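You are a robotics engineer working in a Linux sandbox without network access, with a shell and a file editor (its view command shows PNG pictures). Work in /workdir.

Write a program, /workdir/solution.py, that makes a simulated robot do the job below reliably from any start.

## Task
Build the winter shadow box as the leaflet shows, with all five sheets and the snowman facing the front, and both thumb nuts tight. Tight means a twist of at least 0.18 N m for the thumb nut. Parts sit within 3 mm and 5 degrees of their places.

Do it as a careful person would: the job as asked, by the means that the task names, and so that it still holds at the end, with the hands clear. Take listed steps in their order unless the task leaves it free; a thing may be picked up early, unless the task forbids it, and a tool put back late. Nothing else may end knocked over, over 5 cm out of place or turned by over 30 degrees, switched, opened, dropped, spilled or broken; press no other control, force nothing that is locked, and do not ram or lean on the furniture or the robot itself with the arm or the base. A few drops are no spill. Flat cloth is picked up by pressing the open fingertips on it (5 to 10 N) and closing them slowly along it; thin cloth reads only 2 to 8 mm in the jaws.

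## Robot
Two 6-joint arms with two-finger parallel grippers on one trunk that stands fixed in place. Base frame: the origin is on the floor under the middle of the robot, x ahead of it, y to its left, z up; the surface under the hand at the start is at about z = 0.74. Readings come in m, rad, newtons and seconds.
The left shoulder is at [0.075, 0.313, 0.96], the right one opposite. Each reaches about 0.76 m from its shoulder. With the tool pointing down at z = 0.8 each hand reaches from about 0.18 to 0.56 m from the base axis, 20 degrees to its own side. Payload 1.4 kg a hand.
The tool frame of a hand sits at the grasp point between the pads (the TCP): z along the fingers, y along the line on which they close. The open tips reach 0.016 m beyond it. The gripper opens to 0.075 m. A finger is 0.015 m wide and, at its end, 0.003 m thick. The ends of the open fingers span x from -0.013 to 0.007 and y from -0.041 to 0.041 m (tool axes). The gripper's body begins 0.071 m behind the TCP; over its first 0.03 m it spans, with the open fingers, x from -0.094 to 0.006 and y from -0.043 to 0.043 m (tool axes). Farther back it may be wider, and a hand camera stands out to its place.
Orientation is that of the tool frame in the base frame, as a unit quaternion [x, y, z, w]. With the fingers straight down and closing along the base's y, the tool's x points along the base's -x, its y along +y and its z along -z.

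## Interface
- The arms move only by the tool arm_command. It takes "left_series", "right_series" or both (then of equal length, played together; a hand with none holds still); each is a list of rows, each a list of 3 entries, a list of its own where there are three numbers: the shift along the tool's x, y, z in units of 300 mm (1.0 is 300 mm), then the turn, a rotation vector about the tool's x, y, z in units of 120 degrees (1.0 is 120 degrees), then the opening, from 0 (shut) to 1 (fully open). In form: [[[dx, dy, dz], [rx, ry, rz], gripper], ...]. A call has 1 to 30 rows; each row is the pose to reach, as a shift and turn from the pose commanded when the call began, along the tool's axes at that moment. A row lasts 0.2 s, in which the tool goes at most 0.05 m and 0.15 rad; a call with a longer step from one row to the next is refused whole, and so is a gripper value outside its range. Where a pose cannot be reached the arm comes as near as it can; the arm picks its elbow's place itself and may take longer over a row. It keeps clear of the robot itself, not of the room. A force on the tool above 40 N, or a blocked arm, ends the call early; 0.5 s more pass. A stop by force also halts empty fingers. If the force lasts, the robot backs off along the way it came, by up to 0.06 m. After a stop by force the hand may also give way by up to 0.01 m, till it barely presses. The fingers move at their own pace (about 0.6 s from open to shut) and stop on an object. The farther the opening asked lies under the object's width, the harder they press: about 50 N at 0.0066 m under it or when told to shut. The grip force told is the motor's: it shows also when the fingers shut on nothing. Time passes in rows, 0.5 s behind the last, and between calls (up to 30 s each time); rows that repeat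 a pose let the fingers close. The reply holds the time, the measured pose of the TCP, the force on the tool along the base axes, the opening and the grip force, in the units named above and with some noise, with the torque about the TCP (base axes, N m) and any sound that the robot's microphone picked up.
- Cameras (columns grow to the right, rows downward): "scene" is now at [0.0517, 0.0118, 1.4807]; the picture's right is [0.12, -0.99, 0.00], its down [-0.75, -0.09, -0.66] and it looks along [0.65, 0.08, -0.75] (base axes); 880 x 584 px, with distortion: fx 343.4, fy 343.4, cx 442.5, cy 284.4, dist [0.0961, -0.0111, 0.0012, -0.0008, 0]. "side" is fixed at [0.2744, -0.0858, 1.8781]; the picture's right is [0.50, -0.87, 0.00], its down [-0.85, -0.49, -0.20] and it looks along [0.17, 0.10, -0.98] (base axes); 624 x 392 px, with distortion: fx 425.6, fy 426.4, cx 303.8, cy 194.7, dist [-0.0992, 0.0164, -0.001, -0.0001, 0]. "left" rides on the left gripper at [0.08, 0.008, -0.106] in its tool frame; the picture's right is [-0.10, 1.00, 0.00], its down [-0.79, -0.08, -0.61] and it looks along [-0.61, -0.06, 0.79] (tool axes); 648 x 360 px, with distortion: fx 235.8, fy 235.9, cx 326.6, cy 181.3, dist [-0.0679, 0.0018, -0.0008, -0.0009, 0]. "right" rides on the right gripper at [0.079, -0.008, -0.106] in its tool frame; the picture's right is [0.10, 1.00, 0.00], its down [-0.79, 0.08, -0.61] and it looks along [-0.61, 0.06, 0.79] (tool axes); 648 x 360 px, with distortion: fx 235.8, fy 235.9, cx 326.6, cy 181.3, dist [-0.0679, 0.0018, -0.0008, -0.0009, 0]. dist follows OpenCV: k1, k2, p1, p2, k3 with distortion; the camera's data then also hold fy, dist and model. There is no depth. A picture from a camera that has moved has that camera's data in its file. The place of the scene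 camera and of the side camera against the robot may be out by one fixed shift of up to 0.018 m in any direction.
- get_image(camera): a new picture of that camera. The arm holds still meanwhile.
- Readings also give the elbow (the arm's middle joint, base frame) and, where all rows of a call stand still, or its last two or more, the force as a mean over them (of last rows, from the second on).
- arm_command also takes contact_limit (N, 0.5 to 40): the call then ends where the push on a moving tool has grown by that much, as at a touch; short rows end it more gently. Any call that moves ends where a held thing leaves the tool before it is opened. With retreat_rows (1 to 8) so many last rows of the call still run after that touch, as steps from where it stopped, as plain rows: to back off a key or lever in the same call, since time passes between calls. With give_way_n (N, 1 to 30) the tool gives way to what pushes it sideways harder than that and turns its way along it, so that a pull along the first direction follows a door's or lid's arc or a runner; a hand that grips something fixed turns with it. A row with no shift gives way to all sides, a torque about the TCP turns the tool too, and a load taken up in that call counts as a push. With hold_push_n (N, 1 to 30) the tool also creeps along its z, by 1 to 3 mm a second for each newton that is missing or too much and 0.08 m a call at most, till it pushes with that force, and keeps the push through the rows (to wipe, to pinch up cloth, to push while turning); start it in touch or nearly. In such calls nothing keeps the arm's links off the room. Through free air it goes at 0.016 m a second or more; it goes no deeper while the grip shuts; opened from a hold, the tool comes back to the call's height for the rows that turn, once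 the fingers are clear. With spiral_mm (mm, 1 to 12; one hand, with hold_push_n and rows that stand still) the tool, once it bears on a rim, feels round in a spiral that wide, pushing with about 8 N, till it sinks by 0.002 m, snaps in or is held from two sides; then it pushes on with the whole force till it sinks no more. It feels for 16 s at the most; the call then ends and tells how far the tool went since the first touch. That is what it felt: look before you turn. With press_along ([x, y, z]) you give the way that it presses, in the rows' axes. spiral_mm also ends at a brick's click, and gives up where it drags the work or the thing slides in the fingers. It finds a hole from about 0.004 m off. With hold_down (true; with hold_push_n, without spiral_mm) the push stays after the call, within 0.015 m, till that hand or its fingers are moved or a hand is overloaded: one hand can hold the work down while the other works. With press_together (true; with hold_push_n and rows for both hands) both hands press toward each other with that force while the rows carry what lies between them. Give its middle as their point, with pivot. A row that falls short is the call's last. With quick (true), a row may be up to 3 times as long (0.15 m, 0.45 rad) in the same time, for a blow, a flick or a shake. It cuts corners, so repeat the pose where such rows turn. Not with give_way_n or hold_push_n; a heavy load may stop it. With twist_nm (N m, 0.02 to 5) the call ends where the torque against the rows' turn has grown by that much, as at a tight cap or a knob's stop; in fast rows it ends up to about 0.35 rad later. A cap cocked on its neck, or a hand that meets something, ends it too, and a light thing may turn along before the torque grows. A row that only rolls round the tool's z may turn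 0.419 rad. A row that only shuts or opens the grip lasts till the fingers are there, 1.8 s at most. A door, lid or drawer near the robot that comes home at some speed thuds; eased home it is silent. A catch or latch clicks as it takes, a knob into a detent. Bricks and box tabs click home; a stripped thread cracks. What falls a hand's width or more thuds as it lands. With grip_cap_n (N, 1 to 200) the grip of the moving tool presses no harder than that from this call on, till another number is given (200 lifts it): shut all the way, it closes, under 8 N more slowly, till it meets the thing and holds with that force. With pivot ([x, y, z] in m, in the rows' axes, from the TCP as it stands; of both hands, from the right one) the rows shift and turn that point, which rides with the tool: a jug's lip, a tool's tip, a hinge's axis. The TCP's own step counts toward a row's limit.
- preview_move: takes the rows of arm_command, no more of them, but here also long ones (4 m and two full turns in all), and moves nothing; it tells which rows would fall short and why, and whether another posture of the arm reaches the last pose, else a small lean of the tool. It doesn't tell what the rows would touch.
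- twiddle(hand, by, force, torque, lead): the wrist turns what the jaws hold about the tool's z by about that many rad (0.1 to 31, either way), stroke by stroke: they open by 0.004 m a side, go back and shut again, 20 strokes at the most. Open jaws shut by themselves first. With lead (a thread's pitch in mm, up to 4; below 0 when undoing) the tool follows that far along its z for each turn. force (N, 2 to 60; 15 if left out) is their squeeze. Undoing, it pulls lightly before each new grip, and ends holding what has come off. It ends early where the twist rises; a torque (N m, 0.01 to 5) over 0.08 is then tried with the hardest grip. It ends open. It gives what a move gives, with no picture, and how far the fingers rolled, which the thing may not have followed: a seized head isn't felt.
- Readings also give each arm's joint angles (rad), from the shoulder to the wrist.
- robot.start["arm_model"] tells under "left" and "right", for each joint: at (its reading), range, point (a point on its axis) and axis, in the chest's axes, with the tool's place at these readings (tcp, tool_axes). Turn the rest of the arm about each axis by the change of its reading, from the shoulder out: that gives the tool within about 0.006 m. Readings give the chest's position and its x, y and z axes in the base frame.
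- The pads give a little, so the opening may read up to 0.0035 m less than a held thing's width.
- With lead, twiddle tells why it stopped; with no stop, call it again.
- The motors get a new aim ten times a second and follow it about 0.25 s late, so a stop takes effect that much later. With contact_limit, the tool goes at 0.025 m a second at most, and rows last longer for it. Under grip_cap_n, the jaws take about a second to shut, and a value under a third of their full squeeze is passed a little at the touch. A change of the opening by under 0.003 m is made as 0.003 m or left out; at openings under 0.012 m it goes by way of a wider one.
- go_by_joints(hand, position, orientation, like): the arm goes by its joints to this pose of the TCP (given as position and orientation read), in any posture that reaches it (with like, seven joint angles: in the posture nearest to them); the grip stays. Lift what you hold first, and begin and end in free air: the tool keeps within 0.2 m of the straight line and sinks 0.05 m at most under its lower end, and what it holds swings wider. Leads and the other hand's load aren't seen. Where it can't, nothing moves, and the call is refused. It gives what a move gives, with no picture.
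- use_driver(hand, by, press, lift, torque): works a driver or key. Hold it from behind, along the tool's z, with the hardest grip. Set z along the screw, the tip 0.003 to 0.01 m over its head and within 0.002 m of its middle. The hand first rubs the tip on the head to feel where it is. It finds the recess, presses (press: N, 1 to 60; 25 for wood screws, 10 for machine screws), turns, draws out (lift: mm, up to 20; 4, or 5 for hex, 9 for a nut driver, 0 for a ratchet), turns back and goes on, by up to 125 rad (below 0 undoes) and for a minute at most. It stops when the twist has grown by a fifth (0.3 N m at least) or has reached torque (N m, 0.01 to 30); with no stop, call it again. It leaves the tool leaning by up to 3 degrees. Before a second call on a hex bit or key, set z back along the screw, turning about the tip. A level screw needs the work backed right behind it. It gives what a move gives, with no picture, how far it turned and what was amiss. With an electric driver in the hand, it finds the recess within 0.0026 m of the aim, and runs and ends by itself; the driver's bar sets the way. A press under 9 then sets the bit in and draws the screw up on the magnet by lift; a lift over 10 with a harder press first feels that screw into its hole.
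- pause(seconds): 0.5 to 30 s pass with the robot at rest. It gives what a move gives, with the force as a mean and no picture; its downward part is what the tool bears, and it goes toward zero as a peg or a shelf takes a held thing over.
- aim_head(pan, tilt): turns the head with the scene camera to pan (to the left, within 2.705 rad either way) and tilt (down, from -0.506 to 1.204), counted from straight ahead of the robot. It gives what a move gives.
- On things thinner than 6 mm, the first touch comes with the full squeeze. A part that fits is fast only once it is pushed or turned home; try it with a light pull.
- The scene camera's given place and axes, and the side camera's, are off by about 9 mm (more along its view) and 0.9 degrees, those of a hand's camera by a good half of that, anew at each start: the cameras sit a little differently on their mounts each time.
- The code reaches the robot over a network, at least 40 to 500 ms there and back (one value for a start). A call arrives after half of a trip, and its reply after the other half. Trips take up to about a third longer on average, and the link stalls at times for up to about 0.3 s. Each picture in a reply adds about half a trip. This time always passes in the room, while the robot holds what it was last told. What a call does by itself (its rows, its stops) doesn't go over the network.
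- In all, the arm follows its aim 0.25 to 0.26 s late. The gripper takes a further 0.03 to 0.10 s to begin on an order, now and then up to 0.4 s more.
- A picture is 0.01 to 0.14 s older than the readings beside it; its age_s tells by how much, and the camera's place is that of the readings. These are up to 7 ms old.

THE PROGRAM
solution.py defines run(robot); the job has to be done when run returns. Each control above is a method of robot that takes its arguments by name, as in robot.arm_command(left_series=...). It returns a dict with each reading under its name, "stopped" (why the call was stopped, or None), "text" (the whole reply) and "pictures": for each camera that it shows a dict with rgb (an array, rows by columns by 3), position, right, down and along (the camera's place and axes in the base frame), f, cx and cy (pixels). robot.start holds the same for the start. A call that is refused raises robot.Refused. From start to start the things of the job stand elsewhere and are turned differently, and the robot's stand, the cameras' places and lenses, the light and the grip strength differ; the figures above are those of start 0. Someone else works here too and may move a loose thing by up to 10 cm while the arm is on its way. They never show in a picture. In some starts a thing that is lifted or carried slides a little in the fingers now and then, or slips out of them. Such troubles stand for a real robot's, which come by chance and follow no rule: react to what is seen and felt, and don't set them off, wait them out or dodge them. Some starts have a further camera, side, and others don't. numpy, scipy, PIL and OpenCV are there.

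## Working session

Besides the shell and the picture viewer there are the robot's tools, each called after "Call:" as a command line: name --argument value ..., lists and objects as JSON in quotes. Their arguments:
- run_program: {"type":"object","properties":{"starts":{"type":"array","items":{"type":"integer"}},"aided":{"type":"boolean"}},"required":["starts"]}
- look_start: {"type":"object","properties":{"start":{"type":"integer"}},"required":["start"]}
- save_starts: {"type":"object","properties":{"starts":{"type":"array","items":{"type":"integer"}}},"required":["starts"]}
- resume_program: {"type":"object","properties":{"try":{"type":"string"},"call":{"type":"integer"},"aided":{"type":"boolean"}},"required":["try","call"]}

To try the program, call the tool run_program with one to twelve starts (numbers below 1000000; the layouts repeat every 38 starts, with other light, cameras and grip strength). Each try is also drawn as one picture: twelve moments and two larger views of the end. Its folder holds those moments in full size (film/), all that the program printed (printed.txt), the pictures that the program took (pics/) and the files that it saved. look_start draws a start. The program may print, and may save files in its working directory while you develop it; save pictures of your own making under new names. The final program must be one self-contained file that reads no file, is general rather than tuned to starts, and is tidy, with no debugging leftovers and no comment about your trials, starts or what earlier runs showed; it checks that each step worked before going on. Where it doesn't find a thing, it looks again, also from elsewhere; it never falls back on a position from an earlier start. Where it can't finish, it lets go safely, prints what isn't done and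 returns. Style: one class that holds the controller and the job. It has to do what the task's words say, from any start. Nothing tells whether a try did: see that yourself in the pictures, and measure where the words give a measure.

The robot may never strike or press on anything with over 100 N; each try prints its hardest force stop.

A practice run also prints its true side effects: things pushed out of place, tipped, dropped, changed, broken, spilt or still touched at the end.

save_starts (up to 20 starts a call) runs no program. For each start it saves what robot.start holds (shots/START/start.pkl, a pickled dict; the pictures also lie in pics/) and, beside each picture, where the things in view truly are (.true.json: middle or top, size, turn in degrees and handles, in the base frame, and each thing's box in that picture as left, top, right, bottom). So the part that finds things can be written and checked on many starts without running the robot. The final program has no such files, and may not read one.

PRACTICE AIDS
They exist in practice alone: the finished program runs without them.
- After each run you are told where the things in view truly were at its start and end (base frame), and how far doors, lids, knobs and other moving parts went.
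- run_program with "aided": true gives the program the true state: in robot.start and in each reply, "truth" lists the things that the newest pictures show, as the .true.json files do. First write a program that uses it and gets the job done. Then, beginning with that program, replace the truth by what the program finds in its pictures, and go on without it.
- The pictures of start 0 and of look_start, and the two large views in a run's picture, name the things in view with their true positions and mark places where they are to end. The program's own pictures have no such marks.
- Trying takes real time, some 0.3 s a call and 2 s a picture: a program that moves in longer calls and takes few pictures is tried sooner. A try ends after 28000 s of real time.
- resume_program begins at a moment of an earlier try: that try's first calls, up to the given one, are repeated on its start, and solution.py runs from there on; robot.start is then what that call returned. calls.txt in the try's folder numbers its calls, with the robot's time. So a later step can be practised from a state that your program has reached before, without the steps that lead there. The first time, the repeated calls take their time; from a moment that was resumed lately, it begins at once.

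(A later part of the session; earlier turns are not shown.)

```bash
cd /workdir && python3 - <<'E'
from ed import sub
sub('f_look.py','self.learn(measure, 0.3 * np','self.learn(measure, 3 * np')
E
sed -n 100,136p runs/017_start0/calls.txt | cut -c1-150; cat > t33.py <<'E'
from lib import *
import sys
views,log=pickle.load(open(f'runs/{sys.argv[1]}/rec.pkl','rb'))
np.set_printoptions(precision=1,suppress=True)
last={}
for i,(h,sent,q,f,t) in enumerate(log):
    if i in eval(sys.argv[2]): print(i,h,(forward(h,q)[:3,3]*1000),'moved',((q-last.get(h,q))*1000).round(),'lag',((sent-q)*1000).round(),q.round(2).tolist(),f)
    last[h]=q
E
python3 t33.py 017_start0 "range(75,112)"; python3 t28.py 017_start0 "[14,15]" snowman
```

```text
100 180.9 s arm_command
101 180.9 s get_image
102 186.5 s arm_command
103 186.6 s get_image
104 190.3 s arm_command
105 193.1 s arm_command
106 193.2 s get_image
107 195.1 s arm_command
108 199.1 s arm_command
109 199.2 s get_image
110 201.1 s arm_command
111 202.6 s arm_command
112 204.0 s arm_command
113 205.3 s arm_command
114 206.7 s arm_command
115 208.1 s arm_command
116 208.2 s get_image
117 209.9 s arm_command
118 212.1 s arm_command
119 214.0 s arm_command
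120 222.2 s arm_command
121 224.9 s arm_command
122 225.0 s get_image
123 227.5 s arm_command
124 229.1 s arm_command
125 230.7 s arm_command
126 232.2 s arm_command
127 233.8 s arm_command
128 235.4 s arm_command
129 237.0 s arm_command
130 237.9 s arm_command
131 238.9 s arm_command
132 240.9 s arm_command
133 241.9 s arm_command
134 244.6 s arm_command
135 244.6 s get_image
136 245.6 s arm_command
75 right [ 235.2 -419.3 1011.2] moved [-4. -1.  1. -0.  0.  1.] lag [ -3. -11.   9.   8.   8.   9.] [-0.57, -0.04, 1.74, 1.46, 1.57, -0.13] [2.1, -1.0, 0.8]
76 right [ 313.2 -286.5  841.3] moved [ 606.  173.  504. -823.  -16.  171.] lag [ 6. 16.  5. -8. -8.  9.] [0.03, 0.13, 2.25, 0.64, 1.55, 0.04] [1.3, -0.6, 1.1]
77 right [ 313.5 -286.2  840.8] moved [ 1.  1.  1. -3.  0.  2.] lag [ 5. 15.  4. -5. -8.  7.] [0.03, 0.14, 2.25, 0.63, 1.55, 0.04] [-0.4, -0.8, 1.4]
78 right [ 317.2 -307.5  815.1] moved [-265. -120.  319. -392. -493. -928.] lag [ -6.  14.  10. -17. -16.  -9.] [-0.23, 0.02, 2.57, 0.24, 1.06, -0.89] [0.1, 0.4, 1.9]
79 right [ 323.7 -299.2  788.6] moved [  39.  122.   23. -158.    9.   38.] lag [ 11.  15.  10. -24.  12.  14.] [-0.19, 0.14, 2.59, 0.08, 1.07, -0.85] [-0.5, -0.9, 2.6]
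80 right [ 324.9 -297.8  788.1] moved [ 10.   1.   3. -14.   8.  12.] lag [  0.  14.   7. -10.   3.   2.] [-0.18, 0.14, 2.59, 0.07, 1.08, -0.84] [0.3, -1.1, 2.0]
81 right [ 323.9 -300.   788.4] moved [-11.  -4.   2.   5.  -3.  -9.] lag [ -6.  17.   5. -15. -17.  -8.] [-0.19, 0.14, 2.6, 0.07, 1.07, -0.85] [0.1, 0.4, 2.4]
82 right [ 324.  -299.6  788.4] moved [ 0.  2. -2.  1. -3.  0.] lag [ -1.  15.   7. -16. -13.   2.] [-0.19, 0.14, 2.59, 0.07, 1.07, -0.85] [-0.2, -0.4, 0.6]
83 right [ 324.5 -298.9  788.6] moved [ 2.  0. -0. -1. -2.  1.] lag [  4.  15.   7. -15. -12.  10.] [-0.19, 0.14, 2.59, 0.07, 1.07, -0.84] [0.2, 0.1, 1.7]
84 right [ 323.3 -298.1  788.1] moved [ 2.  1.  0.  4. -1.  0.] lag [  5.  14.   7. -19. -11.  10.] [-0.19, 0.14, 2.59, 0.08, 1.07, -0.84] [-0.1, -0.1, 1.3]
85 right [ 328.2 -294.5  766.7] moved [  20.  107.    8. -123.    8.   20.] lag [ 10.   7.  13. -20.  12.  13.] [-0.17, 0.25, 2.6, -0.05, 1.08, -0.82] [0.7, -0.7, 1.3]
86 right [ 328.  -294.7  766. ] moved [  2.  -1.   6. -11.   5.   4.] lag [ 7.  8.  7. -8.  7.  9.] [-0.17, 0.25, 2.61, -0.06, 1.08, -0.82] [-0.8, 0.3, 1.0]
87 right [ 330.2 -294.4  799.1] moved [   2. -143.  -34.  164.   -1.    3.] lag [  6. -15. -15.  13.   8.   7.] [-0.16, 0.1, 2.57, 0.11, 1.08, -0.82] [-0.9, -1.1, -2.2]
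88 right [293.4  29.2 932.4] moved [1123.   87. -717.  440.  547.  985.] lag [ -2.  10.  23. -33.   6.   5.] [0.96, 0.19, 1.86, 0.55, 1.63, 0.17] [0.6, 1.1, 1.2]
89 right [326.8  66.  807.6] moved [ -18.  365.   35. -410.  -13.   -6.] lag [ -6.  20. -21. -17.  -6. -12.] [0.94, 0.55, 1.89, 0.14, 1.61, 0.16] [-3.4, -2.8, 1.0]
90 right [327.2  69.9 786.7] moved [ 30.  61.   1. -56. 100. 117.] lag [  9.  19.  -4. -19.  17.  14.] [0.97, 0.62, 1.89, 0.08, 1.71, 0.28] [-0.5, -1.8, 1.6]
91 right [328.8  71.4 787.6] moved [  1.   0.   0. -10.   6.   4.] lag [ 8. 19. -4. 15. 12. 10.] [0.97, 0.62, 1.89, 0.07, 1.72, 0.28] [-0.1, -1.9, 1.2]
92 right [326.6  69.7 785.2] moved [ 1.  4. -1. 11. -2.  3.] lag [  8.  15.  -3.   6. -12.   7.] [0.97, 0.62, 1.89, 0.08, 1.72, 0.29] [-0.9, -3.3, 1.0]
93 right [325.9  70.7 785.5] moved [ 0. -0. -0. -1. -7. -0.] lag [ 8. 16. -3.  3. -5.  7.] [0.97, 0.62, 1.89, 0.08, 1.71, 0.29] [-0.9, -3.4, 0.6]
94 right [327.4  71.7 786.2] moved [ 1. -0.  0. -7.  7.  1.] lag [ 6. 16. -3.  7. 13.  6.] [0.97, 0.62, 1.89, 0.07, 1.72, 0.29] [-1.1, -1.6, 0.4]
95 right [328.1  71.  786. ] moved [ 1.  0.  0. -0.  8.  0.] lag [ 6. 15. -3.  8. 10.  6.] [0.97, 0.62, 1.89, 0.07, 1.73, 0.29] [-0.7, -0.7, 1.5]
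96 right [328.9  71.4 781.2] moved [ -3.  11.   9. -27.  -7.  -3.] lag [  3.  38.  17.   7. -14. -11.] [0.97, 0.63, 1.9, 0.05, 1.72, 0.28] [-0.6, -0.6, 7.1]
97 right [328.7  72.1 781.5] moved [ 1. -0.  1. -3.  0.  0.] lag [  2.  22.  10.  -9. -11. -10.] [0.97, 0.63, 1.9, 0.04, 1.72, 0.28] [-1.0, -0.1, 3.3]
98 right [327.5  71.6 780.7] moved [ 0. -0.  3. -0. -4. -1.] lag [ 2. 22.  7. -9. -8. -9.] [0.97, 0.63, 1.9, 0.04, 1.72, 0.28] [0.5, -0.4, 1.8]
99 right [318.3  63.2 824.7] moved [   9. -141.   20.  119.    8.    7.] lag [  8. -24.  13.  15.  13.  11.] [0.98, 0.49, 1.92, 0.16, 1.72, 0.29] [2.2, 3.0, -0.8]
100 right [317.6  62.1 823.9] moved [ 0. -0.  3.  1.  0.  1.] lag [  8. -24.  10.  13.  13.  11.] [0.98, 0.49, 1.93, 0.16, 1.72, 0.29] [1.8, 3.2, -1.3]
101 right [300.2  84.8 856.4] moved [  43.  223. -594.  779.  103.  740.] lag [  5.  21. -16.  16.  10.  13.] [1.02, 0.71, 1.33, 0.94, 1.83, 1.03] [-1.4, -3.1, -0.1]
102 right [300.2  84.7 856.4] moved [-0. -0. -0.  1.  0.  2.] lag [  5.  21. -16.  15.  10.  11.] [1.02, 0.71, 1.33, 0.94, 1.83, 1.03] [-2.2, -3.2, -0.5]
103 right [ 287.  -223.1  844. ] moved [-723. -646.  980. -316. -270. -944.] lag [ -5. -17.   9. -12. -11. -13.] [0.3, 0.07, 2.31, 0.63, 1.56, 0.09] [2.4, 0.9, 0.4]
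104 right [ 235.  -420.3 1010.3] moved [-869. -103. -566.  828.   22. -218.] lag [ -6. -15. -16.  10.  -4. -11.] [-0.57, -0.04, 1.75, 1.45, 1.58, -0.13] [0.6, 1.7, -1.7]
105 left [ 242.2  417.  1009.2] moved [-7. -7. 11.  4.  3.  5.] lag [-4. -3. -2.  8.  7.  0.] [-0.56, -0.09, 1.79, 1.39, 1.56, -0.11] [0.1, -0.3, -0.5]
106 left [ 283.4 -204.7  828.2] moved [ 1713.   915.  -437. -1033.    49.   237.] lag [-10.  11. -22. -44.  -2.  -9.] [1.15, 0.82, 1.35, 0.35, 1.61, 0.12] [-2.3, 4.4, -1.0]
107 left [ 289.  -214.7  827.3] moved [ -2.  18. -11. -48.   0.  -0.] lag [ -9.  21. -19. -16.  -4. -12.] [1.15, 0.84, 1.34, 0.31, 1.61, 0.12] [-2.2, 4.8, 1.5]
108 left [ 246.6  418.  1010.1] moved [-1706.  -925.   436.  1075.   -53.  -246.] lag [ -9. -13.  11.  14. -12.  -9.] [-0.55, -0.09, 1.78, 1.38, 1.55, -0.12] [2.7, 0.4, 1.6]
109 left [ 245.5  417.3 1010.1] moved [-1. -3.  3.  2. -2.  0.] lag [ -8. -10.   8.  12. -10. -10.] [-0.55, -0.09, 1.78, 1.38, 1.55, -0.12] [2.2, -0.1, 1.5]
110 right [ 235.3 -421.2 1012.5] moved [-2. -3. -7.  3.  1. -1.] lag [ -4. -12.  -9.   7.  -4.  -9.] [-0.57, -0.04, 1.74, 1.46, 1.58, -0.13] [-0.7, 0.7, -1.7]
111 right [ 285.5 -221.7  840.9] moved [ 878.  126.  567. -827.  -25.  219.] lag [  8.   8.  19. -17.  -9.   9.] [0.31, 0.09, 2.31, 0.63, 1.56, 0.09] [0.5, 0.3, 2.3]
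```

```bash
cd /workdir && cat > t34.py <<'E'
from lib import *
import glob
from scipy.optimize import least_squares
import matplotlib
E
cat > t34.py <<'E'
from lib import *
import glob
from scipy.optimize import least_squares
GIVE[:]=1
rows=[]
for f in sorted(glob.glob('runs/01[1-7]*/rec.pkl')):
    try: log=pickle.load(open(f,'rb'))[1]
    except Exception: continue
    last={}
    for i,e in enumerate(log):
        if len(e)!=5: break
        h,sent,q,F,t=e; nxt=[x for x in log[i+1:i+2] if x[0]==h]
        mv=q-last.get(h,q); last[h]=q
        rows.append((h,mv,sent-q,sag(h,q),q))
print(len(rows))
for h in SIDE:
  for j in range(6):
    D=np.array([(np.sign(r[1][j]),r[2][j]*1000,r[3][j],abs(r[1][j]),np.abs(r[1]).max()) for r in rows if r[0]==h and abs(r[1][j])>.015 and r[1][j]*r[2][j]>0])
    s,l,t,m,mm=D.T; out=f'{h} {j} n={len(D)} tau {np.percentile(t,[5,95])}'
    for name,X in (('const',np.c_[s,s*0+1]),('load',np.c_[s,s*0+1,s*np.abs(t),t])):
        r=least_squares(lambda x:X@x-l,np.zeros(X.shape[1]),loss='cauchy',f_scale=2); e=X@r.x-l
        out+=f' | {name} {r.x} med {np.median(np.abs(e)):.1f} p80 {np.percentile(np.abs(e),80):.1f}'
    print(out)
E
python3 t34.py
```

```text
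371
left 0 n=85 tau [0. 0.] | const [ 7.7  -0.59] med 1.4 p80 3.2 | load [ 7.7  -0.59  0.    0.  ] med 1.4 p80 3.2
left 1 n=122 tau [ 4.04 10.7 ] | const [16.66  3.18] med 1.6 p80 5.3 | load [  4.57 -11.95   1.18   1.6 ] med 1.6 p80 5.0
left 2 n=119 tau [3.7  5.21] | const [29.28 10.16] med 4.4 p80 14.7 | load [11.93 -8.73  4.3   4.61] med 3.0 p80 16.8
left 3 n=61 tau [-0.04  0.95] | const [15.16 -1.54] med 4.5 p80 7.6 | load [12.32  0.5  10.6  -0.7 ] med 3.6 p80 8.2
left 4 n=41 tau [-0.12  0.06] | const [11.22 -1.33] med 1.8 p80 3.5 | load [ 10.5   -1.74  12.17 -18.85] med 1.2 p80 3.3
left 5 n=57 tau [-0.01  0.  ] | const [ 7.6  -3.21] med 2.3 p80 3.2 | load [   8.48   -2.4  -137.66  200.86] med 1.6 p80 3.6
right 0 n=110 tau [0. 0.] | const [9.96 3.  ] med 2.2 p80 5.1 | load [9.96 3.   0.   0.  ] med 2.2 p80 5.1
right 1 n=125 tau [ 4.23 10.71] | const [14.97  4.1 ] med 2.8 p80 5.8 | load [14.43 -5.38  0.04  1.14] med 1.8 p80 4.6
right 2 n=117 tau [3.87 5.  ] | const [26.95  9.1 ] med 3.7 p80 16.1 | load [20.62 13.72  1.41 -1.  ] med 3.8 p80 16.0
right 3 n=61 tau [-0.17  0.8 ] | const [13.63 -2.98] med 3.0 p80 5.6 | load [12.53 -2.92  5.29  1.64] med 2.1 p80 5.8
right 4 n=46 tau [-0.12  0.12] | const [10.5 -1.1] med 3.0 p80 4.9 | load [  7.61  -0.55  36.3  -12.85] med 1.9 p80 3.8
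right 5 n=98 tau [-0.01  0.  ] | const [12.64 -1.47] med 1.8 p80 3.3 | load [ 11.62  -1.24 315.74 -37.16] med 1.8 p80 3.2
```

View /workdir/v/a.png

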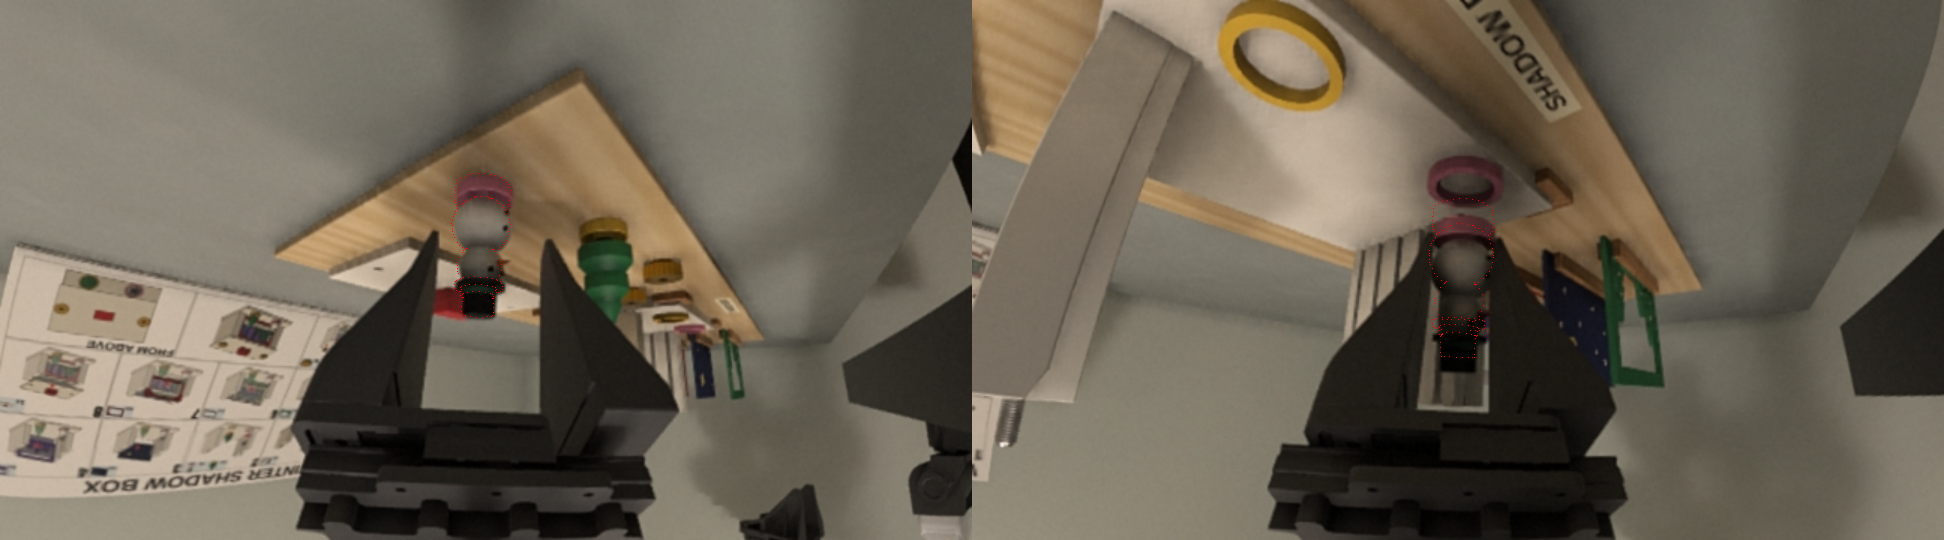

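```bash
cd /workdir && cat > t35.py <<'E'
from lib import *
GIVE[:]=0
ims=[]
for k,ring in ((15,'fir'),(16,'fir'),(16,'snowman')):
    b,v=from_pic('017_start0',k); b.sight_box(v); c=np.r_[RINGS[ring],0]
    im=None
    for r,z,col in((17.4,21,(255,0,0)),(13.5,21,(255,0,0)),(17.4,25,(0,0,255)),(13.5,25,(0,0,255))):
        im=draw(v,apply(b.box,circle(c+[0,0,z*MM],r*MM,40)[:,:3]),5,col,im)
    u=(project(v,apply(b.box,[c+[0,0,.023]]))[0]*5).astype(int); im=cv2.copyMakeBorder(im,300,300,300,300,0)
    ims.append(im[u[1]:u[1]+600,u[0]:u[0]+600])
save('a',grid(ims,3))
E
python3 t35.py
```

```text
DBG sight right 0.0 0.69 211 [ 1.1  1.2 -0.   1.7 -0.8  0.3]
DBG sight right 0.03 0.78 304 [ 1.2  1.2  0.   2.8 -0.8 -0.9]
DBG sight right 0.0 0.8 447 [-0.2 -0.6  0.  -2.1 -1.3 -1.4]
DBG sight right 0.0 0.8 447 [-0.2 -0.6  0.  -2.1 -1.3 -1.4]
```

View /workdir/v/a.png

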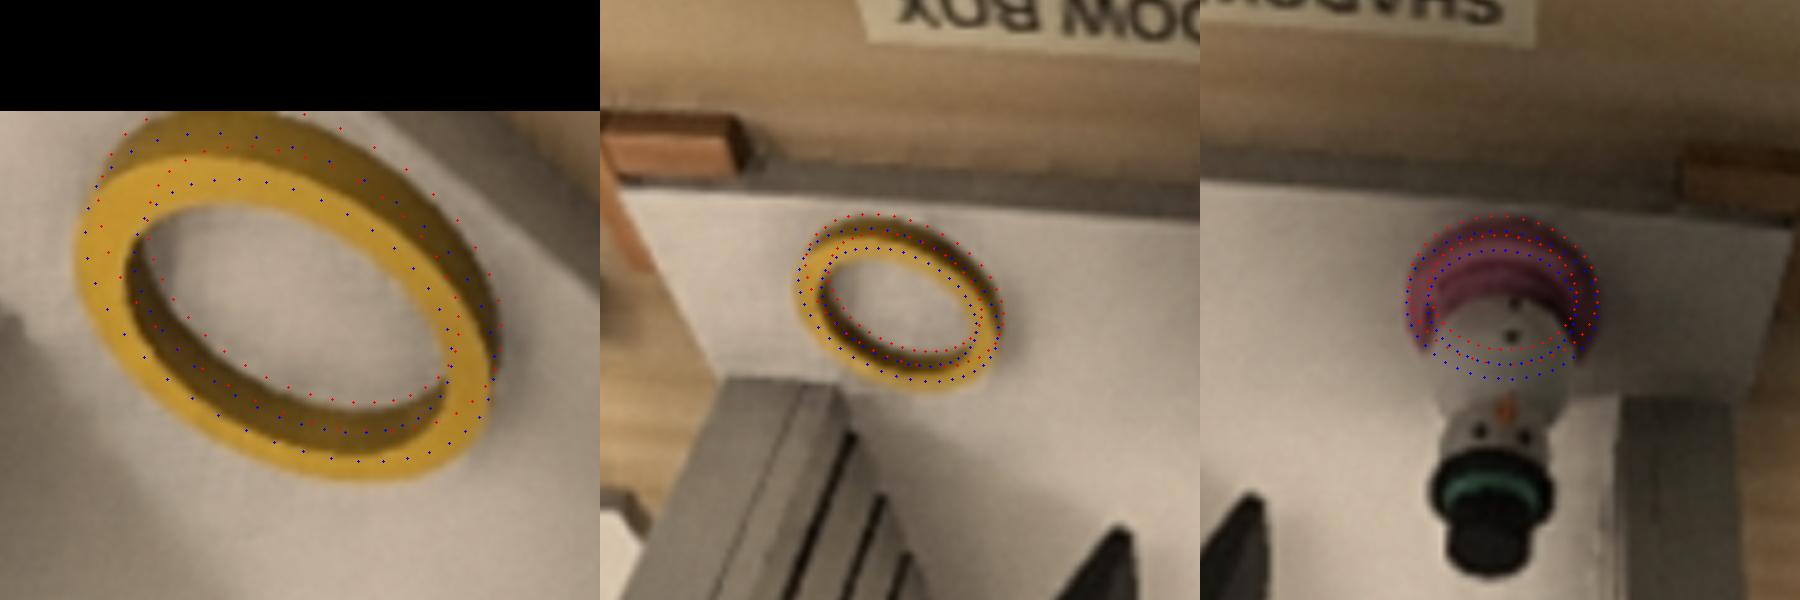

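```bash
cd /workdir && cat > t35.py <<'E'
from lib import *
import lib
GIVE[:]=0
lib.FRAME_OUTLINE=FRAME_OUTLINE[:-88]
views=[]
for run,ks in (('016_start0',[2,3,4,5,6,8,9,10,11,12,13,14]),('017_start0',[7,8,9,10])):
  for k in ks:
    b,v=from_pic(run,k); 
    f=fit_box(v,b.box,b.solids(),.15 if k in(2,3,8,9) else .03)
    if f.match>.78: v.pose=inv(f.pose)@v.pose; views.append(v)
print(len(views))
for ring in RINGS:
  for r in (17.4,13.5):
    x=np.r_[RINGS[ring]/MM,27,r]
    for reach in (3,2,2,2):
        A=[];y=[]
        for v in views:
            c=circle(x[:3]*MM,x[3]*MM,32,0); pts,pix,n=visible(v,c,FRAME_SOLIDS)
            if not len(pts): continue
            off,w=probe(v,pix,n,reach); rad=unit((pts-x[:3]*MM)*[1,1,0])
            J=np.stack([((project(v,pts+1e-5*a)-pix)*n).sum(1)*100 for a in(*np.eye(3),rad)],1)
            w=w/(1+(off/.6)**2); A.append(J*w[:,None]); y.append(off*w)
        x=x+np.linalg.lstsq(np.vstack(A),np.concatenate(y),rcond=None)[0]
    print(ring,x.round(2).tolist())
E
python3 t35.py
```

```text
15
snowman [-53.99, 39.98, 27.49, 17.22]
snowman [-54.01, 39.97, 27.66, 13.54]
fir [-54.05, -45.11, 27.72, 17.19]
fir [-54.08, -45.08, 27.87, 13.59]
```

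```bash
cd /workdir && python3 - <<'E'
from ed import sub
sub('b_model.py','''edges += [circle((x, y, 22 * MM), 17.4 * MM, 24), circle((x, y, 22 * MM), 13.5 * MM, 20)]''','''edges += [circle((x, y, RING_TOP), 17.2 * MM, 24), circle((x, y, RING_TOP), 13.55 * MM, 20)]''')
sub('b_model.py','''BOARD_TOP, FLOOR_TOP, WALL_TOP, STUD_TOP = 9 * MM, 21 * MM, 123 * MM, 141.5 * MM''','''BOARD_TOP, FLOOR_TOP, RING_TOP, WALL_TOP, ROOF_TOP, STUD_TOP = np.array([9, 21, 27.7, 123, 131, 141.5]) * MM''')
sub('h_plan.py','''        """The solids, the studs, the table, the robot's chest, and the zone in which the leaflet stands."""
        studs = [solid((-3, -3, 123), (3, 3, 141.5), self.box @ pose((x, y, 0))) for x, y in STUDS]
        return self.solids(*skipped) + studs + BODY + [''','''        """The solids, the studs and rings, the table, the robot's chest, and the zone in which the leaflet stands."""
        fittings = [solid((x - r, y - r, 0), (x + r, y + r, top), self.box, 1) for places, r, top in
                    ((STUDS, 0.003, STUD_TOP), (RINGS.values(), 0.016, RING_TOP)) for x, y in places]
        return self.solids(*skipped) + fittings + BODY + [''')
s=open('t32.py').read()
s=s.replace("        v.pose=b.tool","        for o in (0,24): b.doubt[o:o+6,o:o+6]+=np.eye(6)*(PN[0]*1e-3)**2*np.array([.3,.3,.3,1,1,1])**2*(BLOCK[v.camera]==o); b.doubt[o+12:o+15,o+12:o+15]+=np.eye(3)*(PN[1]*1e-3)**2*(BLOCK[v.camera]==o)\n        v.pose=b.tool")
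s=s.replace("        if V:","        if (run,k) in data and f.getvalue() and run[:3]=='017': tt=b.box@inv(seen)@inv(b.eye(h)); post[h].append((tt[:3,3]-b.tool(h)[:3,3])*1000)\n        if V:")
s=s.replace("prev=None","prev=None; post={'left':[],'right':[]}").replace("np.abs(E).max(0))","np.abs(E).max(0),'post',np.sqrt((np.array(post[h])**2).mean(0)))").replace("replay('now')","for PN in ((0,0),(1,.3),(2,.5),(3,1),(0,.7)): replay(PN)").replace("data={","from_pic('016_start0',1); from lib import *\ndata={")
open('t32.py','w').write(s)
E
OMP_NUM_THREADS=1 python3 t30.py >/dev/null; OMP_NUM_THREADS=1 python3 t32.py
```

```text
(0, 0) left rms [1.6 1.  2.7] max [2.3 1.2 3.8] post [0.3 0.3 0.2]
(0, 0) right rms [1.1 0.7 1.3] max [3.2 1.2 2.6] post [0.6 0.3 0.9]
(1, 0.3) left rms [1.6 1.  2.6] max [2.3 1.3 3.7] post [0.3 0.4 0.2]
(1, 0.3) right rms [1.2 0.8 1.3] max [3.5 1.3 2.7] post [0.6 0.3 0.8]
(2, 0.5) left rms [1.5 1.1 2.5] max [2.2 1.5 3.5] post [0.3 0.3 0.2]
(2, 0.5) right rms [1.2 0.8 1.3] max [3.9 1.3 2.8] post [0.6 0.3 0.8]
(3, 1) left rms [1.3 1.3 2.9] max [1.9 1.6 4. ] post [0.1 0.3 0.2]
(3, 1) right rms [1.3 0.8 1.3] max [4.2 1.3 2.9] post [0.5 0.4 0.8]
(0, 0.7) left rms [1.3 1.  2.5] max [2.  1.4 3.5] post [0.3 0.4 0.2]
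(0, 0.7) right rms [1.3 0.8 1.3] max [3.8 1.6 2.8] post [0.7 0.3 0.8]
```

```bash
cd /workdir && python3 - <<'E'
from ed import sub
sub('a_head.py','''LAG_UP = np.array([7, 20, 12, 12, 11, 10]) * 1e-3
LAG_DOWN = np.array([7, 25, 16, 12, 11, 10]) * 1e-3
''','''LAG = np.array([[7, 18, 12, 13, 11, 10], [7, 20, 16, 15, 11, 10]]) * 1e-3
''')
f='e_control.py'
sub(f,'''                sent=tool, q=self.read_joints(hand), play=np.zeros(6), strain=np.zeros(6), jaw=self.opening(hand),
                eye=''','''                sent=tool, q=self.read_joints(hand), play=np.zeros(6), strain=np.zeros(6), lag=LAG.copy(),
                jaw=self.opening(hand), eye=''')
sub(f,'np.where(lead > 0, LAG_UP, LAG_DOWN)','np.where(lead > 0, *arm.lag)')
sub(f,'np.where(push > 0, LAG_UP, LAG_DOWN)','np.where(push > 0, *arm.lag)')
sub(f,'''        return self.play_out(commands, **options)
''','''        done = self.play_out(commands, **options)
        for hand, path in paths.items() if done and not forces else ():
            self.learn_lag(hand, np.diff(path, axis=0)[-4:])
        return done

    def learn_lag(self, hand, steps):
        """Notes how far friction keeps those joints behind that have just made their last steps in one direction."""
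        arm = self.arms[hand]
        lead = inverse(hand, arm.sent) - arm.q
        for lag, usual, way in zip(arm.lag, LAG, (1, -1)):
            steady = (way * steps > -1e-4).all(0) & (way * steps.sum(0) > 0.012)
            lag += 0.3 * steady * (np.clip(way * lead, 0.3 * usual, 2.5 * usual) - lag)
''')
sub(f,'''            there = np.where(way != 0, arm.q + change + way * (LAG_UP + bias), sent)
            back = np.where(way != 0, arm.q + np.minimum(change * way, 0) * way - way * (LAG_UP + 0.014), sent)''','''            there = np.where(way != 0, arm.q + change + way * (np.where(way > 0, *arm.lag) + bias), sent)
            back = np.where(way != 0, arm.q + way * (np.minimum(change * way, 0) - np.where(way < 0, *arm.lag) - 0.014), sent)''')
sub(f,'tolerance=0.6 * MM','tolerance=0.7 * MM')
sub('f_look.py','''            noise = 2 *''','''            self.loosen_box(0.2 * MM, 0.5e-3)
            noise = 2 *''')
f='g_find.py'
sub(f,'''        if part is ROOF:
            doubt, searches = [0.004, 0.004, 0.001, 0.005, 0.005, 0.2], [(8, 6, 4, 3, 2, 2)]''','''        up = 0.0025 if views[0].camera in SIDE else 0.001
        if part is ROOF:
            doubt, searches = [0.004, 0.004, up, 0.005, 0.005, 0.2], [(8, 6, 4, 3, 2, 2)]''')
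sub(f,'[0.002, 0.008, 0.001, 0.003, 0.03, 0.01]','[0.002, 0.008, up, 0.003, 0.03, 0.01]')
sub(f,'''[0.001, 0.004, 0.004, 0.2, 0.02, 1e-4] if lies(T) else [0.004, 0.004, 0.001, 0.005, 0.005, 1e-4]
            searches = [(5, 4, 3, 2, 2), (2, 2, 2, 2)]''','''[up, 0.004, 0.004, 0.2, 0.02, 1e-4] if lies(T) else [0.004, 0.004, up, 0.005, 0.005, 1e-4]
            searches = [(9, 7, 5, 3, 2, 2), (5, 4, 3, 2, 2), (2, 2, 2, 2)]''')
f='i_handle.py'
sub(f,'''        if name == "snowman" and plan.final:
            self.read_face(view)
        self.sight_box(view)''','''        self.sight_box(view)''')
sub(f,'''    def let_go(''','''    def insert(self, name, plan, above, force, tolerance):
        """Lowers a held thing from a height into its seat; while it stops too high, tries again a little aside."""
        goal = plan.goal
        for radius, angle in [(0, 0)] * 2 + [(1.3 + 0.15 * k, 2.4 * k) for k in range(12)]:
            plan.goal = shifted(goal, radius * MM * math.cos(angle), radius * MM * math.sin(angle))
            self.hover(name, plan, above)
            if self.lower(name, plan, max(0.0, above - 0.025), force) < tolerance:
                plan.goal = goal
                return
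            self.straight(plan.hand, self.tool_over(name, plan, above + 0.004), 0.005)
        raise Trouble(f"the {name} does not go into its place")

    def let_go(''')
f='j_job.py'
sub(f,'''        self.hover(name, plan, 0.009)
        self.lower(name, plan, 0.0, 2.0)
''','''        self.insert(name, plan, 0.011, 2.0, 0.0035)
''')
sub(f,'''        self.hover(name, plan, 0.107)
        self.lower(name, plan, 0.085, 1.5)
''','''        self.insert(name, plan, 0.107, 1.5, 0.006)
''')
sub(f,'''        self.hover("roof", plan, 0.023)
        self.lower("roof", plan, 0.0, 3.0)
''','''        self.insert("roof", plan, 0.023, 3.0, 0.004)
''')
E
cat > b1.py <<'E'
def body(b):
    b.prepare(); b.mark('prepared')
    b.clear_the_way(); b.mark('cleared')
    b.draw_board_near(); b.mark('pulled')
    for name in FIGURES:
        b.fit_figure(name); b.mark(name)
    for name in SLOTS:
        b.fit_sheet(name); b.mark(name)
    b.fit_roof()
E
python3 mk.py b1.py
```

```text
(no output)
```

Call:
run_program --starts '[0]' --aided true

```text
start 0: the program ran to its end; ended at 547 s after 305 calls; force stops 0; side effects: none; picture: runs/018_start0/film.png
truly, at the start (base frame, m): night sky sheet middle [0.532, 0.273, 0.799], turned -90.0 degrees; village sheet middle [0.667, 0.273, 0.799], turned -90.0 degrees; fir wood sheet middle [0.487, 0.273, 0.799], turned -90.0 degrees; snowdrift sheet middle [0.622, 0.273, 0.799], turned -90.0 degrees; front arch sheet middle [0.577, 0.273, 0.799], turned -90.0 degrees; shadow box roof middle [0.635, -0.19, 0.764], turned -90.0 degrees; wooden snowman figure middle [0.534, -0.317, 0.778], turned -35.0 degrees; wooden fir figure middle [0.481, -0.225, 0.779], turned 16.0 degrees; thumb nut middle [0.517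, -0.089, 0.755], turned -142.0 degrees; thumb nut middle [0.473, -0.147, 0.755], turned -92.0 degrees
truly, at the end (base frame, m): night sky sheet middle [0.446, 0.039, 0.811], turned -90.0 degrees; village sheet middle [0.426, 0.039, 0.811], turned -90.0 degrees; fir wood sheet middle [0.406, 0.04, 0.811], turned -90.0 degrees; snowdrift sheet middle [0.386, 0.04, 0.811], turned -90.0 degrees; front arch sheet middle [0.366, 0.04, 0.811], turned -90.0 degrees; shadow box roof middle [0.405, 0.039, 0.877], turned -90.0 degrees; wooden snowman figure middle [0.332, 0.079, 0.79], turned -90.0 degrees; wooden fir figure middle [0.332, -0.004, 0.791], turned 88.0 degrees; thumb nut middle [0.343, -0.086, 0.755], turned -142.0 degrees; thumb nut middle [0.299, -0.144, 0.755], turned -92.0 degrees; shadow box frame middle [0.386, 0.04, 0.815], turned -90.0 degrees; shadow box board middle [0.401, 0.04, 0.751], turned -90.0 degrees
. 21.] yaw -90 pitch 25 yaw -90 pitch 25
[235 p49] DBG refit snowdrift 0.91 68 [0.5 2.4 0.7] TRUE [ 2.  -2.5 -0.7] yaw -180 vs 0.0 tilt 0 vs 1
[242 p50] DBG refit snowdrift 0.79 68 [ 0.  -1.  -0.3] TRUE [ 2.1 -1.5 -0.4] yaw -180 vs -0.0 tilt 0 vs 0
DBG at grasp [-1.2  0.7 -1.4 -3.5  0.3  0.5]
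DBG gripped 0.0034 [-1.   0.4  0.4 -0.9 -1.3  0.5]
[248 p51] [249 p52] DBG sight scene 0.07 0.91 515 [ 2.1 10.5 15.6  1.1 -3.2 10.8]
DBG held snowdrift 0.91 105 [-0.1  0.5 -0.3 -6.3  3.3  1.2] TRUE [ 0.3 -0.5 -1.8] yaw -180 vs 0.2 tilt 1 vs 1
DBG sight left 0.0 0.81 169 [-0.2 -1.3 -0.8 -9.9  4.3 -8.9]
DBG hover [ -2.2   0.2 102.5   3.1   9.1  -7.7]
DBG lowered [-0.4  0.9 78.8  3.6  0.6 -3.5]
DBG lowered [-1.  -0.2  0.6  4.   3.3 -1.9]

=== snowdrift call 260 clock 468.5 cpu 30
DBG plan front arch 0.6 left 0.022 [-20.   0.  21.] yaw -90 pitch 25 yaw -90 pitch 25
[263 p53] DBG refit front arch 0.85 68 [1.  2.4 0.8] TRUE [ 1.6 -2.4 -0.8] yaw -180 vs -0.2 tilt 0 vs 0
[265 p54] DBG refit front arch 0.85 68 [ 0.5 -0.9 -0.3] TRUE [ 1.  -1.5 -0.6] yaw -180 vs -0.1 tilt 0 vs 1
DBG at grasp [-0.4 -0.5  0.2  0.5 -2.4 -2.4]
DBG gripped 0.0034 [ 0.1 -0.3  1.2 -0.8 -2.3 -2. ]
[271 p55] [272 p56] DBG sight scene 0.07 0.91 461 [ 1.9 10.7 15.9  2.2 -2.3 11.4]
DBG held front arch 0.84 101 [ 0.4 -0.1 -1.6 -0.7  4.7 -4.3] TRUE [ 0.8 -0.  -2.4] yaw -180 vs 0.1 tilt 0 vs 0
DBG sight left 0.0 0.71 140 [ -0.1  -1.6  -0.3 -18.9 -14.7  11.9]
DBG sight left 0.03 0.76 214 [ 0.4  0.7  0.8  2.8 -8.5 -1. ]
DBG hover [ -0.1   0.5 106.2   0.3   1.8   0.3]
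DBG lowered [-1.   0.9 78.7  5.5  7.2 -0.3]
DBG lowered [-0.1  0.6  1.2  4.6 -1.2  0.6]

=== front arch call 280 clock 504.1 cpu 31
DBG plan roof 0.21 right 0.052 [ 20.   0. 123.] yaw 1 pitch 15 yaw 0 pitch 15
[284 p57] DBG refit roof 0.89 132 [1.8 1.3 0.6] TRUE [-2.4 -1.7 -0.9] yaw -180 vs 0.4 tilt 0 vs 0
[287 p58] DBG refit roof 0.85 129 [-0.4  0.6  0.1] TRUE [-2.  -2.4 -1. ] yaw -180 vs 0.5 tilt 0 vs 0
DBG at grasp [-0.2  0.2 -0.8 -3.   2.5 -5.2]
DBG gripped 0.0358 [-0.2  0.2 -0.7 -2.6  1.7 -7.4]
[292 p59] DBG held roof 0.87 114 [-0.   0.1  0.1  0.   2.4 -2.1] TRUE [-1.4 -1.7 -0.6] yaw -180 vs 0.2 tilt 1 vs 1
DBG sight right 0.0 0.89 89 [ 0.   0.4 -0.3 -0.5  7.6 -2.2]
DBG hover [-0.1  0.1 22.6 -3.   2.7  0.4]
DBG lowered [-0.4 -0.3 -0.4  0.1 -1.7 -1.5]
[305 p60] DBG sight right 0.0 0.86 74 [-1.1 -0.4  0.2 -5.5  7.1  0.4]
DBG refit roof 0.7 121 [-0.6  0.4 -0.4] TRUE [-0.1 -1.2 -0.6] yaw -180 vs 0.3 tilt 0 vs 0

=== end call 305 clock 547.0 cpu 32
```

```bash
cd /workdir && grep -v "sight" runs/018_start0/printed.txt | sed -n '28,105p' | cut -c1-140; ls runs/018_start0
```

```text
DBG find fir scene [(0.66, 0.81, False), (0.52, 0.55, False)]
DBG find first nut scene [(0.87, 0.98, False)]
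DBG find second nut scene [(0.85, 0.97, False)]

=== pulled call 104 clock 187.3 cpu 13
DBG refit snowman 0.88 145 [ 0.1  1.5 -0.1] TRUE [-2.1  0.5 -0.4] yaw 179 vs -0.3 tilt 0 vs 0
DBG face 0.21 179 179 0.5
DBG face turn 178.8 TRUE [-2.1  0.5 -0.4] yaw 179 vs 178.5 tilt 0 vs 0
DBG plan snowman 0.43 right 0.044 [-54.  40.  21.] yaw 45 pitch 25 yaw 46 pitch 25
[110 p28] DBG refit snowman 0.86 154 [0.9 0.9 0.3] TRUE [-2.9 -0.4 -0.7] yaw 179 vs 178.5 tilt 0 vs 0
[115 p29] DBG refit snowman 0.91 162 [-0.3  0.6  0.1] TRUE [-2.6 -0.9 -0.8] yaw 179 vs 178.5 tilt 0 vs 0
DBG at grasp [ 1.9  1.  -0.2 -0.9  5.2 -2.1]
DBG gripped 0.0249 [2.6 1.  1.  0.3 5.8 0.9]
[121 p30] DBG held snowman 0.73 108 [ 0.5  0.1 -0.6 -2.1 -6.   0.7] TRUE [ 0.7 -0.3 -0.3] yaw -180 vs -180.0 tilt 0 vs 0
DBG hover [ 0.5 -0.2 11.4 -3.8 -1.  -1.1]
DBG lowered [ 0.7  0.4 -0.2 -0.6 -0.5  0.2]
DBG refit snowman 0.88 145 [ 1.3 -0.2 -0.3] TRUE [-0.8  0.4 -0.1] yaw -180 vs 180.0 tilt 0 vs 0
DBG face 0.21 1 0 0.51
DBG face turn 0.6 TRUE [-0.8  0.4 -0.1] yaw -180 vs -179.4 tilt 0 vs 0
DBG end snowman [-0.8  0.4 -0.4 -0.9 -0.9  9.9]

=== snowman call 131 clock 235.1 cpu 16
DBG refit fir 0.83 123 [-0.9  1.6  2.7] TRUE [-1.4  0.5 -2.8] yaw -74 vs 7.7 tilt 0 vs 0
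DBG plan fir 0.37 right 0.046 [-54. -45.  21.] yaw 15 pitch 0 yaw 87 pitch 0
[137 p33] DBG refit fir 0.83 121 [ 0.2 -0.5  0.6] TRUE [-1.6  1.  -3.4] yaw -74 vs 7.7 tilt 0 vs 0
[140 p34] DBG refit fir 0.81 121 [-0.2 -0.   0. ] TRUE [-1.4  1.  -3.4] yaw -74 vs 7.7 tilt 0 vs 0
DBG at grasp [-0.6  0.   0.3 -4.   0.2  2.4]
DBG gripped 0.028 [-0.5 -0.2  1.   2.  -1.8  1.6]
[146 p35] DBG held fir 0.76 79 [  0.8  -0.1  -1.3  -1.3 -14.5  -0.2] TRUE [-0.1  1.9 -3.9] yaw -2 vs 79.9 tilt 1 vs 1
DBG hover [-0.4  0.3 10.2 -1.4  2.7 -3.5]
DBG lowered [-0.8  0.1  2.4 -0.4  3.9  2.1]
DBG refit fir 0.7 125 [ 0.5  1.4 -1. ] TRUE [-0.4  0.4 -1.8] yaw -2 vs 80.3 tilt 0 vs 0
DBG end fir [   -0.3    -0.5     1.8     3.5     2.6 -1740.1]

=== fir call 158 clock 291.6 cpu 26
DBG plan night sky 0.37 left 0.022 [60.  0. 21.] yaw -90 pitch 25 yaw -90 pitch 25
[162 p37] DBG refit night sky 0.91 68 [0.8 0.7 0.2] TRUE [ 1.5  0.3 -0.2] yaw -180 vs 0.0 tilt 0 vs 1
[167 p38] DBG refit night sky 0.72 68 [0.  0.2 0.2] TRUE [ 1.5  0.2 -0.4] yaw -180 vs -0.1 tilt 0 vs 1
DBG at grasp [ 1.2 -0.3  0.3 -0.1  3.3 -3.5]
DBG gripped 0.0034 [ 1.3 -0.2  1.1  1.7  2.7 -3.9]
DBG held night sky 0.91 122 [ 0.8  0.2 -2.8 -2.2  5.  -0.6] TRUE [ 0.7 -0.6 -2. ] yaw -180 vs 0.1 tilt 1 vs 1
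DBG hover [ -0.1   0.2 105.3   3.1   2.6   0.5]
DBG lowered [-1.1  0.9 75.6  7.5  7.4 -0.2]
DBG lowered [-1.4  0.6 -0.3  2.2  2.1  1.1]

=== night sky call 185 clock 343.3 cpu 27
DBG plan village 0.61 left 0.022 [40.  0. 21.] yaw -90 pitch 25 yaw -90 pitch 25
[188 p41] DBG refit village 0.97 68 [ 1.2  1.1 -0.1] TRUE [ 1.6 -2.1  0.1] yaw -180 vs -0.0 tilt 0 vs 0
[191 p42] DBG refit village 0.88 68 [-0.5 -1.3 -0.5] TRUE [ 2.1 -0.9  0.6] yaw -180 vs -0.1 tilt 0 vs 0
DBG at grasp [-0.5  0.2 -0.5 -0.4 -2.6 -2.1]
DBG gripped 0.0034 [ 0.   0.5  1.  -2.9 -2.6 -0.6]
DBG held village 0.84 122 [ 0.6  0.4 -2.1  0.1  2.8  1.2] TRUE [ 1.3 -0.3 -0.8] yaw -180 vs 0.2 tilt 0 vs 0
DBG hover [  0.1  -1.1 103.8  -2.5   0.5  -5. ]
DBG lowered [-0.1  1.  78.2  4.2  0.7  0.5]
DBG lowered [-0.7 -0.3  0.5  1.8  2.5 -1.5]

=== village call 209 clock 382.7 cpu 28
DBG plan fir wood 0.61 left 0.022 [20.  0. 21.] yaw -90 pitch 25 yaw -90 pitch 25
[212 p45] DBG refit fir wood 0.87 68 [0.8 2.2 0.4] TRUE [ 1.5 -1.2 -0.4] yaw -180 vs 0.1 tilt 0 vs 1
[214 p46] DBG refit fir wood 0.6 68 [0.3 1.8 2.3] TRUE [ 1.1 -3.  -2.7] yaw -180 vs -0.1 tilt 0 vs 1
DBG at grasp [ 0.2  0.6  1.6  3.2  0.  -1.9]
DBG gripped 0.0034 [ 0.1  0.1  2.8  3.7 -3.  -2.3]
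DBG held fir wood 0.87 104 [-1.2 -0.1  0.6  1.  -2.5  0.6] TRUE [ 1.1 -0.9 -2.1] yaw -180 vs 0.2 tilt 0 vs 0
DBG hover [  0.3  -0.9 105.1  -1.6  -0.   -1. ]
DBG lowered [-0.8  0.8 78.8  1.9  1.6  0. ]
DBG lowered [-1.6  0.5  0.4  3.5  2.4  0.3]

=== fir wood call 232 clock 422.3 cpu 29
DBG plan snowdrift 0.6 left 0.022 [ 0.  0. 21.] yaw -90 pitch 25 yaw -90 pitch 25
[235 p49] DBG refit snowdrift 0.91 68 [0.5 2.4 0.7] TRUE [ 2.  -2.5 -0.7] yaw -180 vs 0.0 tilt 0 vs 1
[242 p50] DBG refit snowdrift 0.79 68 [ 0.  -1.  -0.3] TRUE [ 2.1 -1.5 -0.4] yaw -180 vs -0.0 tilt 0 vs 0
DBG at grasp [-1.2  0.7 -1.4 -3.5  0.3  0.5]
DBG gripped 0.0034 [-1.   0.4  0.4 -0.9 -1.3  0.5]
DBG held snowdrift 0.91 105 [-0.1  0.5 -0.3 -6.3  3.3  1.2] TRUE [ 0.3 -0.5 -1.8] yaw -180 vs 0.2 tilt 1 vs 1
DBG hover [ -2.2   0.2 102.5   3.1   9.1  -7.7]
DBG lowered [-0.4  0.9 78.8  3.6  0.6 -3.5]
DBG lowered [-1.  -0.2  0.6  4.   3.3 -1.9]

calls.txt
film
film.png
pics
printed.txt
rec.pkl
solution.py
state_104.pkl
state_131.pkl
state_158.pkl
state_185.pkl
state_209.pkl
state_232.pkl
state_260.pkl
state_280.pkl
state_305.pkl
state_33.pkl
state_60.pkl
```

View /workdir/runs/018_start0/film.png

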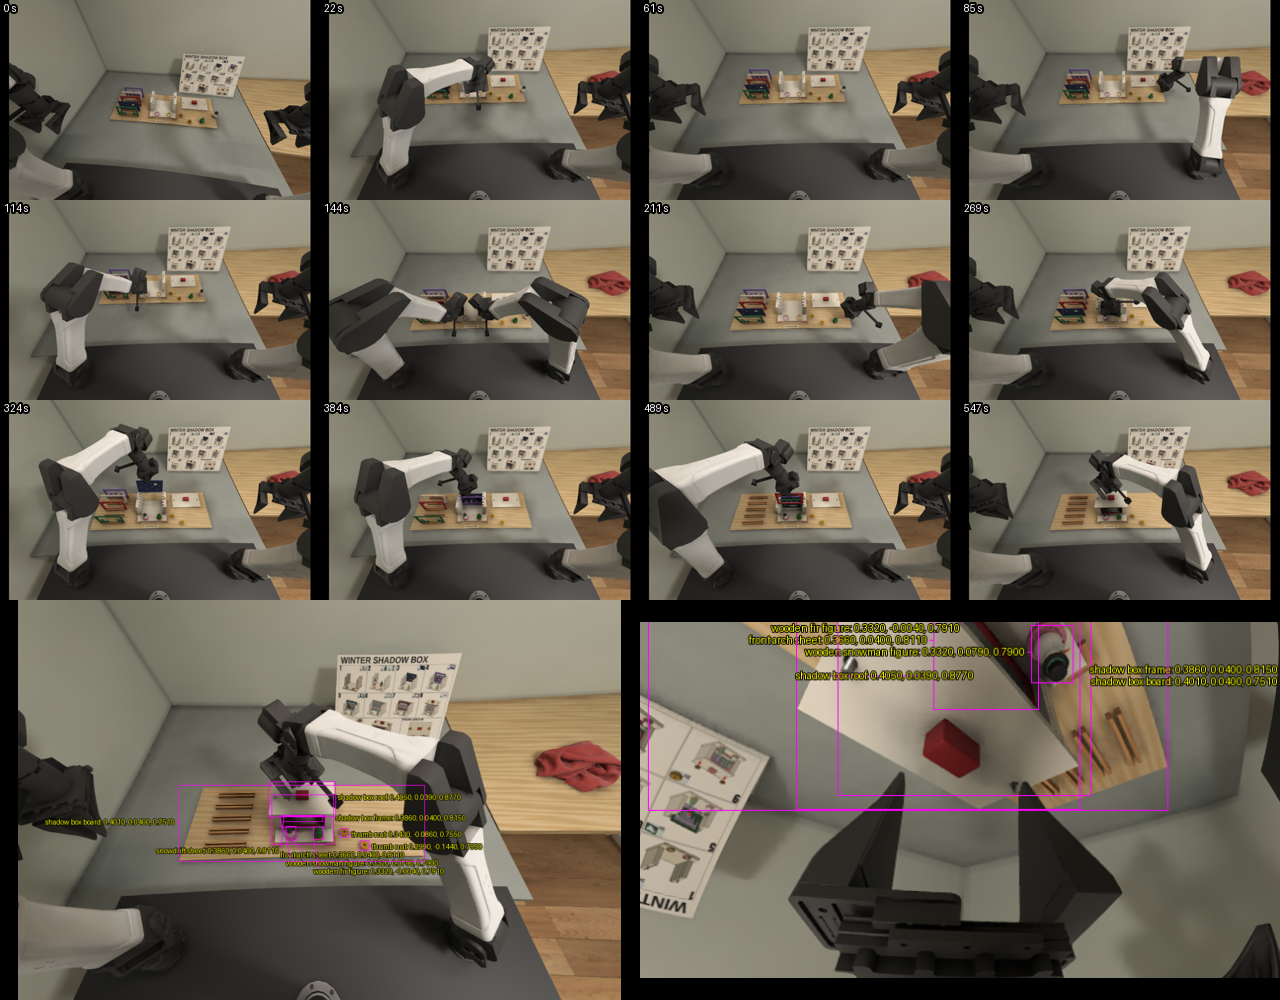

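```bash
cd /workdir && python3 - <<'E'
from ed import sub
sub('b_model.py','''def box_outline(eye):
    studs = [moved(pose((x, y, 0)), STUD.outline(eye - [x, y, 0])[::2]) for x, y in STUDS]
    return np.vstack([FRAME_OUTLINE, *studs])
''','''def box_outline(eye, roofed):
    studs = [moved(pose((x, y, 0)), STUD.outline(eye - [x, y, 0])[::2]) for x, y in STUDS]
    return np.vstack([FRAME_OUTLINE, *studs, *[moved(SEATS["roof"][0], ROOF.outline(eye))] * (2 * roofed)])
''')
sub('b_model.py','''def patch(''','''# The poses against the box in which each part is in its place.
SEATS = {**{name: [pose((x, y, FLOOR_TOP), rz(math.pi))] for name, (x, y) in RINGS.items()},
         **{name: [pose((x, 0, FLOOR_TOP))] for name, x in SLOTS.items()},
         "roof": [pose((STUDS[0, 0], 0, WALL_TOP), rz(turn)) for turn in (0, math.pi)],
         **{name: [pose((x, y, ROOF_TOP))] for name, (x, y) in zip(NUTS, STUDS)}}


def patch(''')
sub('c_vision.py','def fit_box(view, box, solids, span=0.0):','def fit_box(view, box, solids, span=0.0, roofed=False):')
sub('c_vision.py','view.pose[:3, 3]))\n    if span:','view.pose[:3, 3]), roofed)\n    if span:')
sub('f_look.py','fit_box(view, box, solids, span)','fit_box(view, box, solids, span, "roof" in self.done)')
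sub('e_control.py','        self.things = {}\n','        self.things = {}\n        self.done = []\n')
E
cat > b2.py <<'E'
def say(b,r):
    print([l for l in r['text'].split('\n') if l.split(':')[0] not in r], r['stopped'], r['clock'], r['right_opening'], r['right_ft_force'], r['right_ft_torque'], r['right_joint angles'])
    print('  tool vs stud', untwist(inv(b.box@SEATS[NUTS[1]][0]@pose(R=aim()))@b.tool('right')@pose(PINCH))*1000)
def nuts(b):
    b.snap('scene'); print([(t['centre'],t['yaw'],t['tilt']) for t in b.robot.truth if 'nut' in t['name'] or 'frame' in t['name']])
def body(b):
    b.done=['roof']; b.put('roof',b.box@SEATS['roof'][0])
    name=NUTS[1]; b.examine(name)
    plan=b.bring(name,SEATS[name],.035); hand=plan.hand
    b.hover(name,plan,.014); b.mark('hover')
    b.lower(name,plan,.006,1.5); nuts(b); b.snap(hand); b.mark('lowered')
    for by in (3,6,6):
        r=b.robot.twiddle(hand=hand,by=by,force=15,torque=.3,lead=1.0); b.note(r); say(b,r); nuts(b); b.snap(hand)
E
python3 mk.py b2.py 018_start0 305
```

```text
(no output)
```

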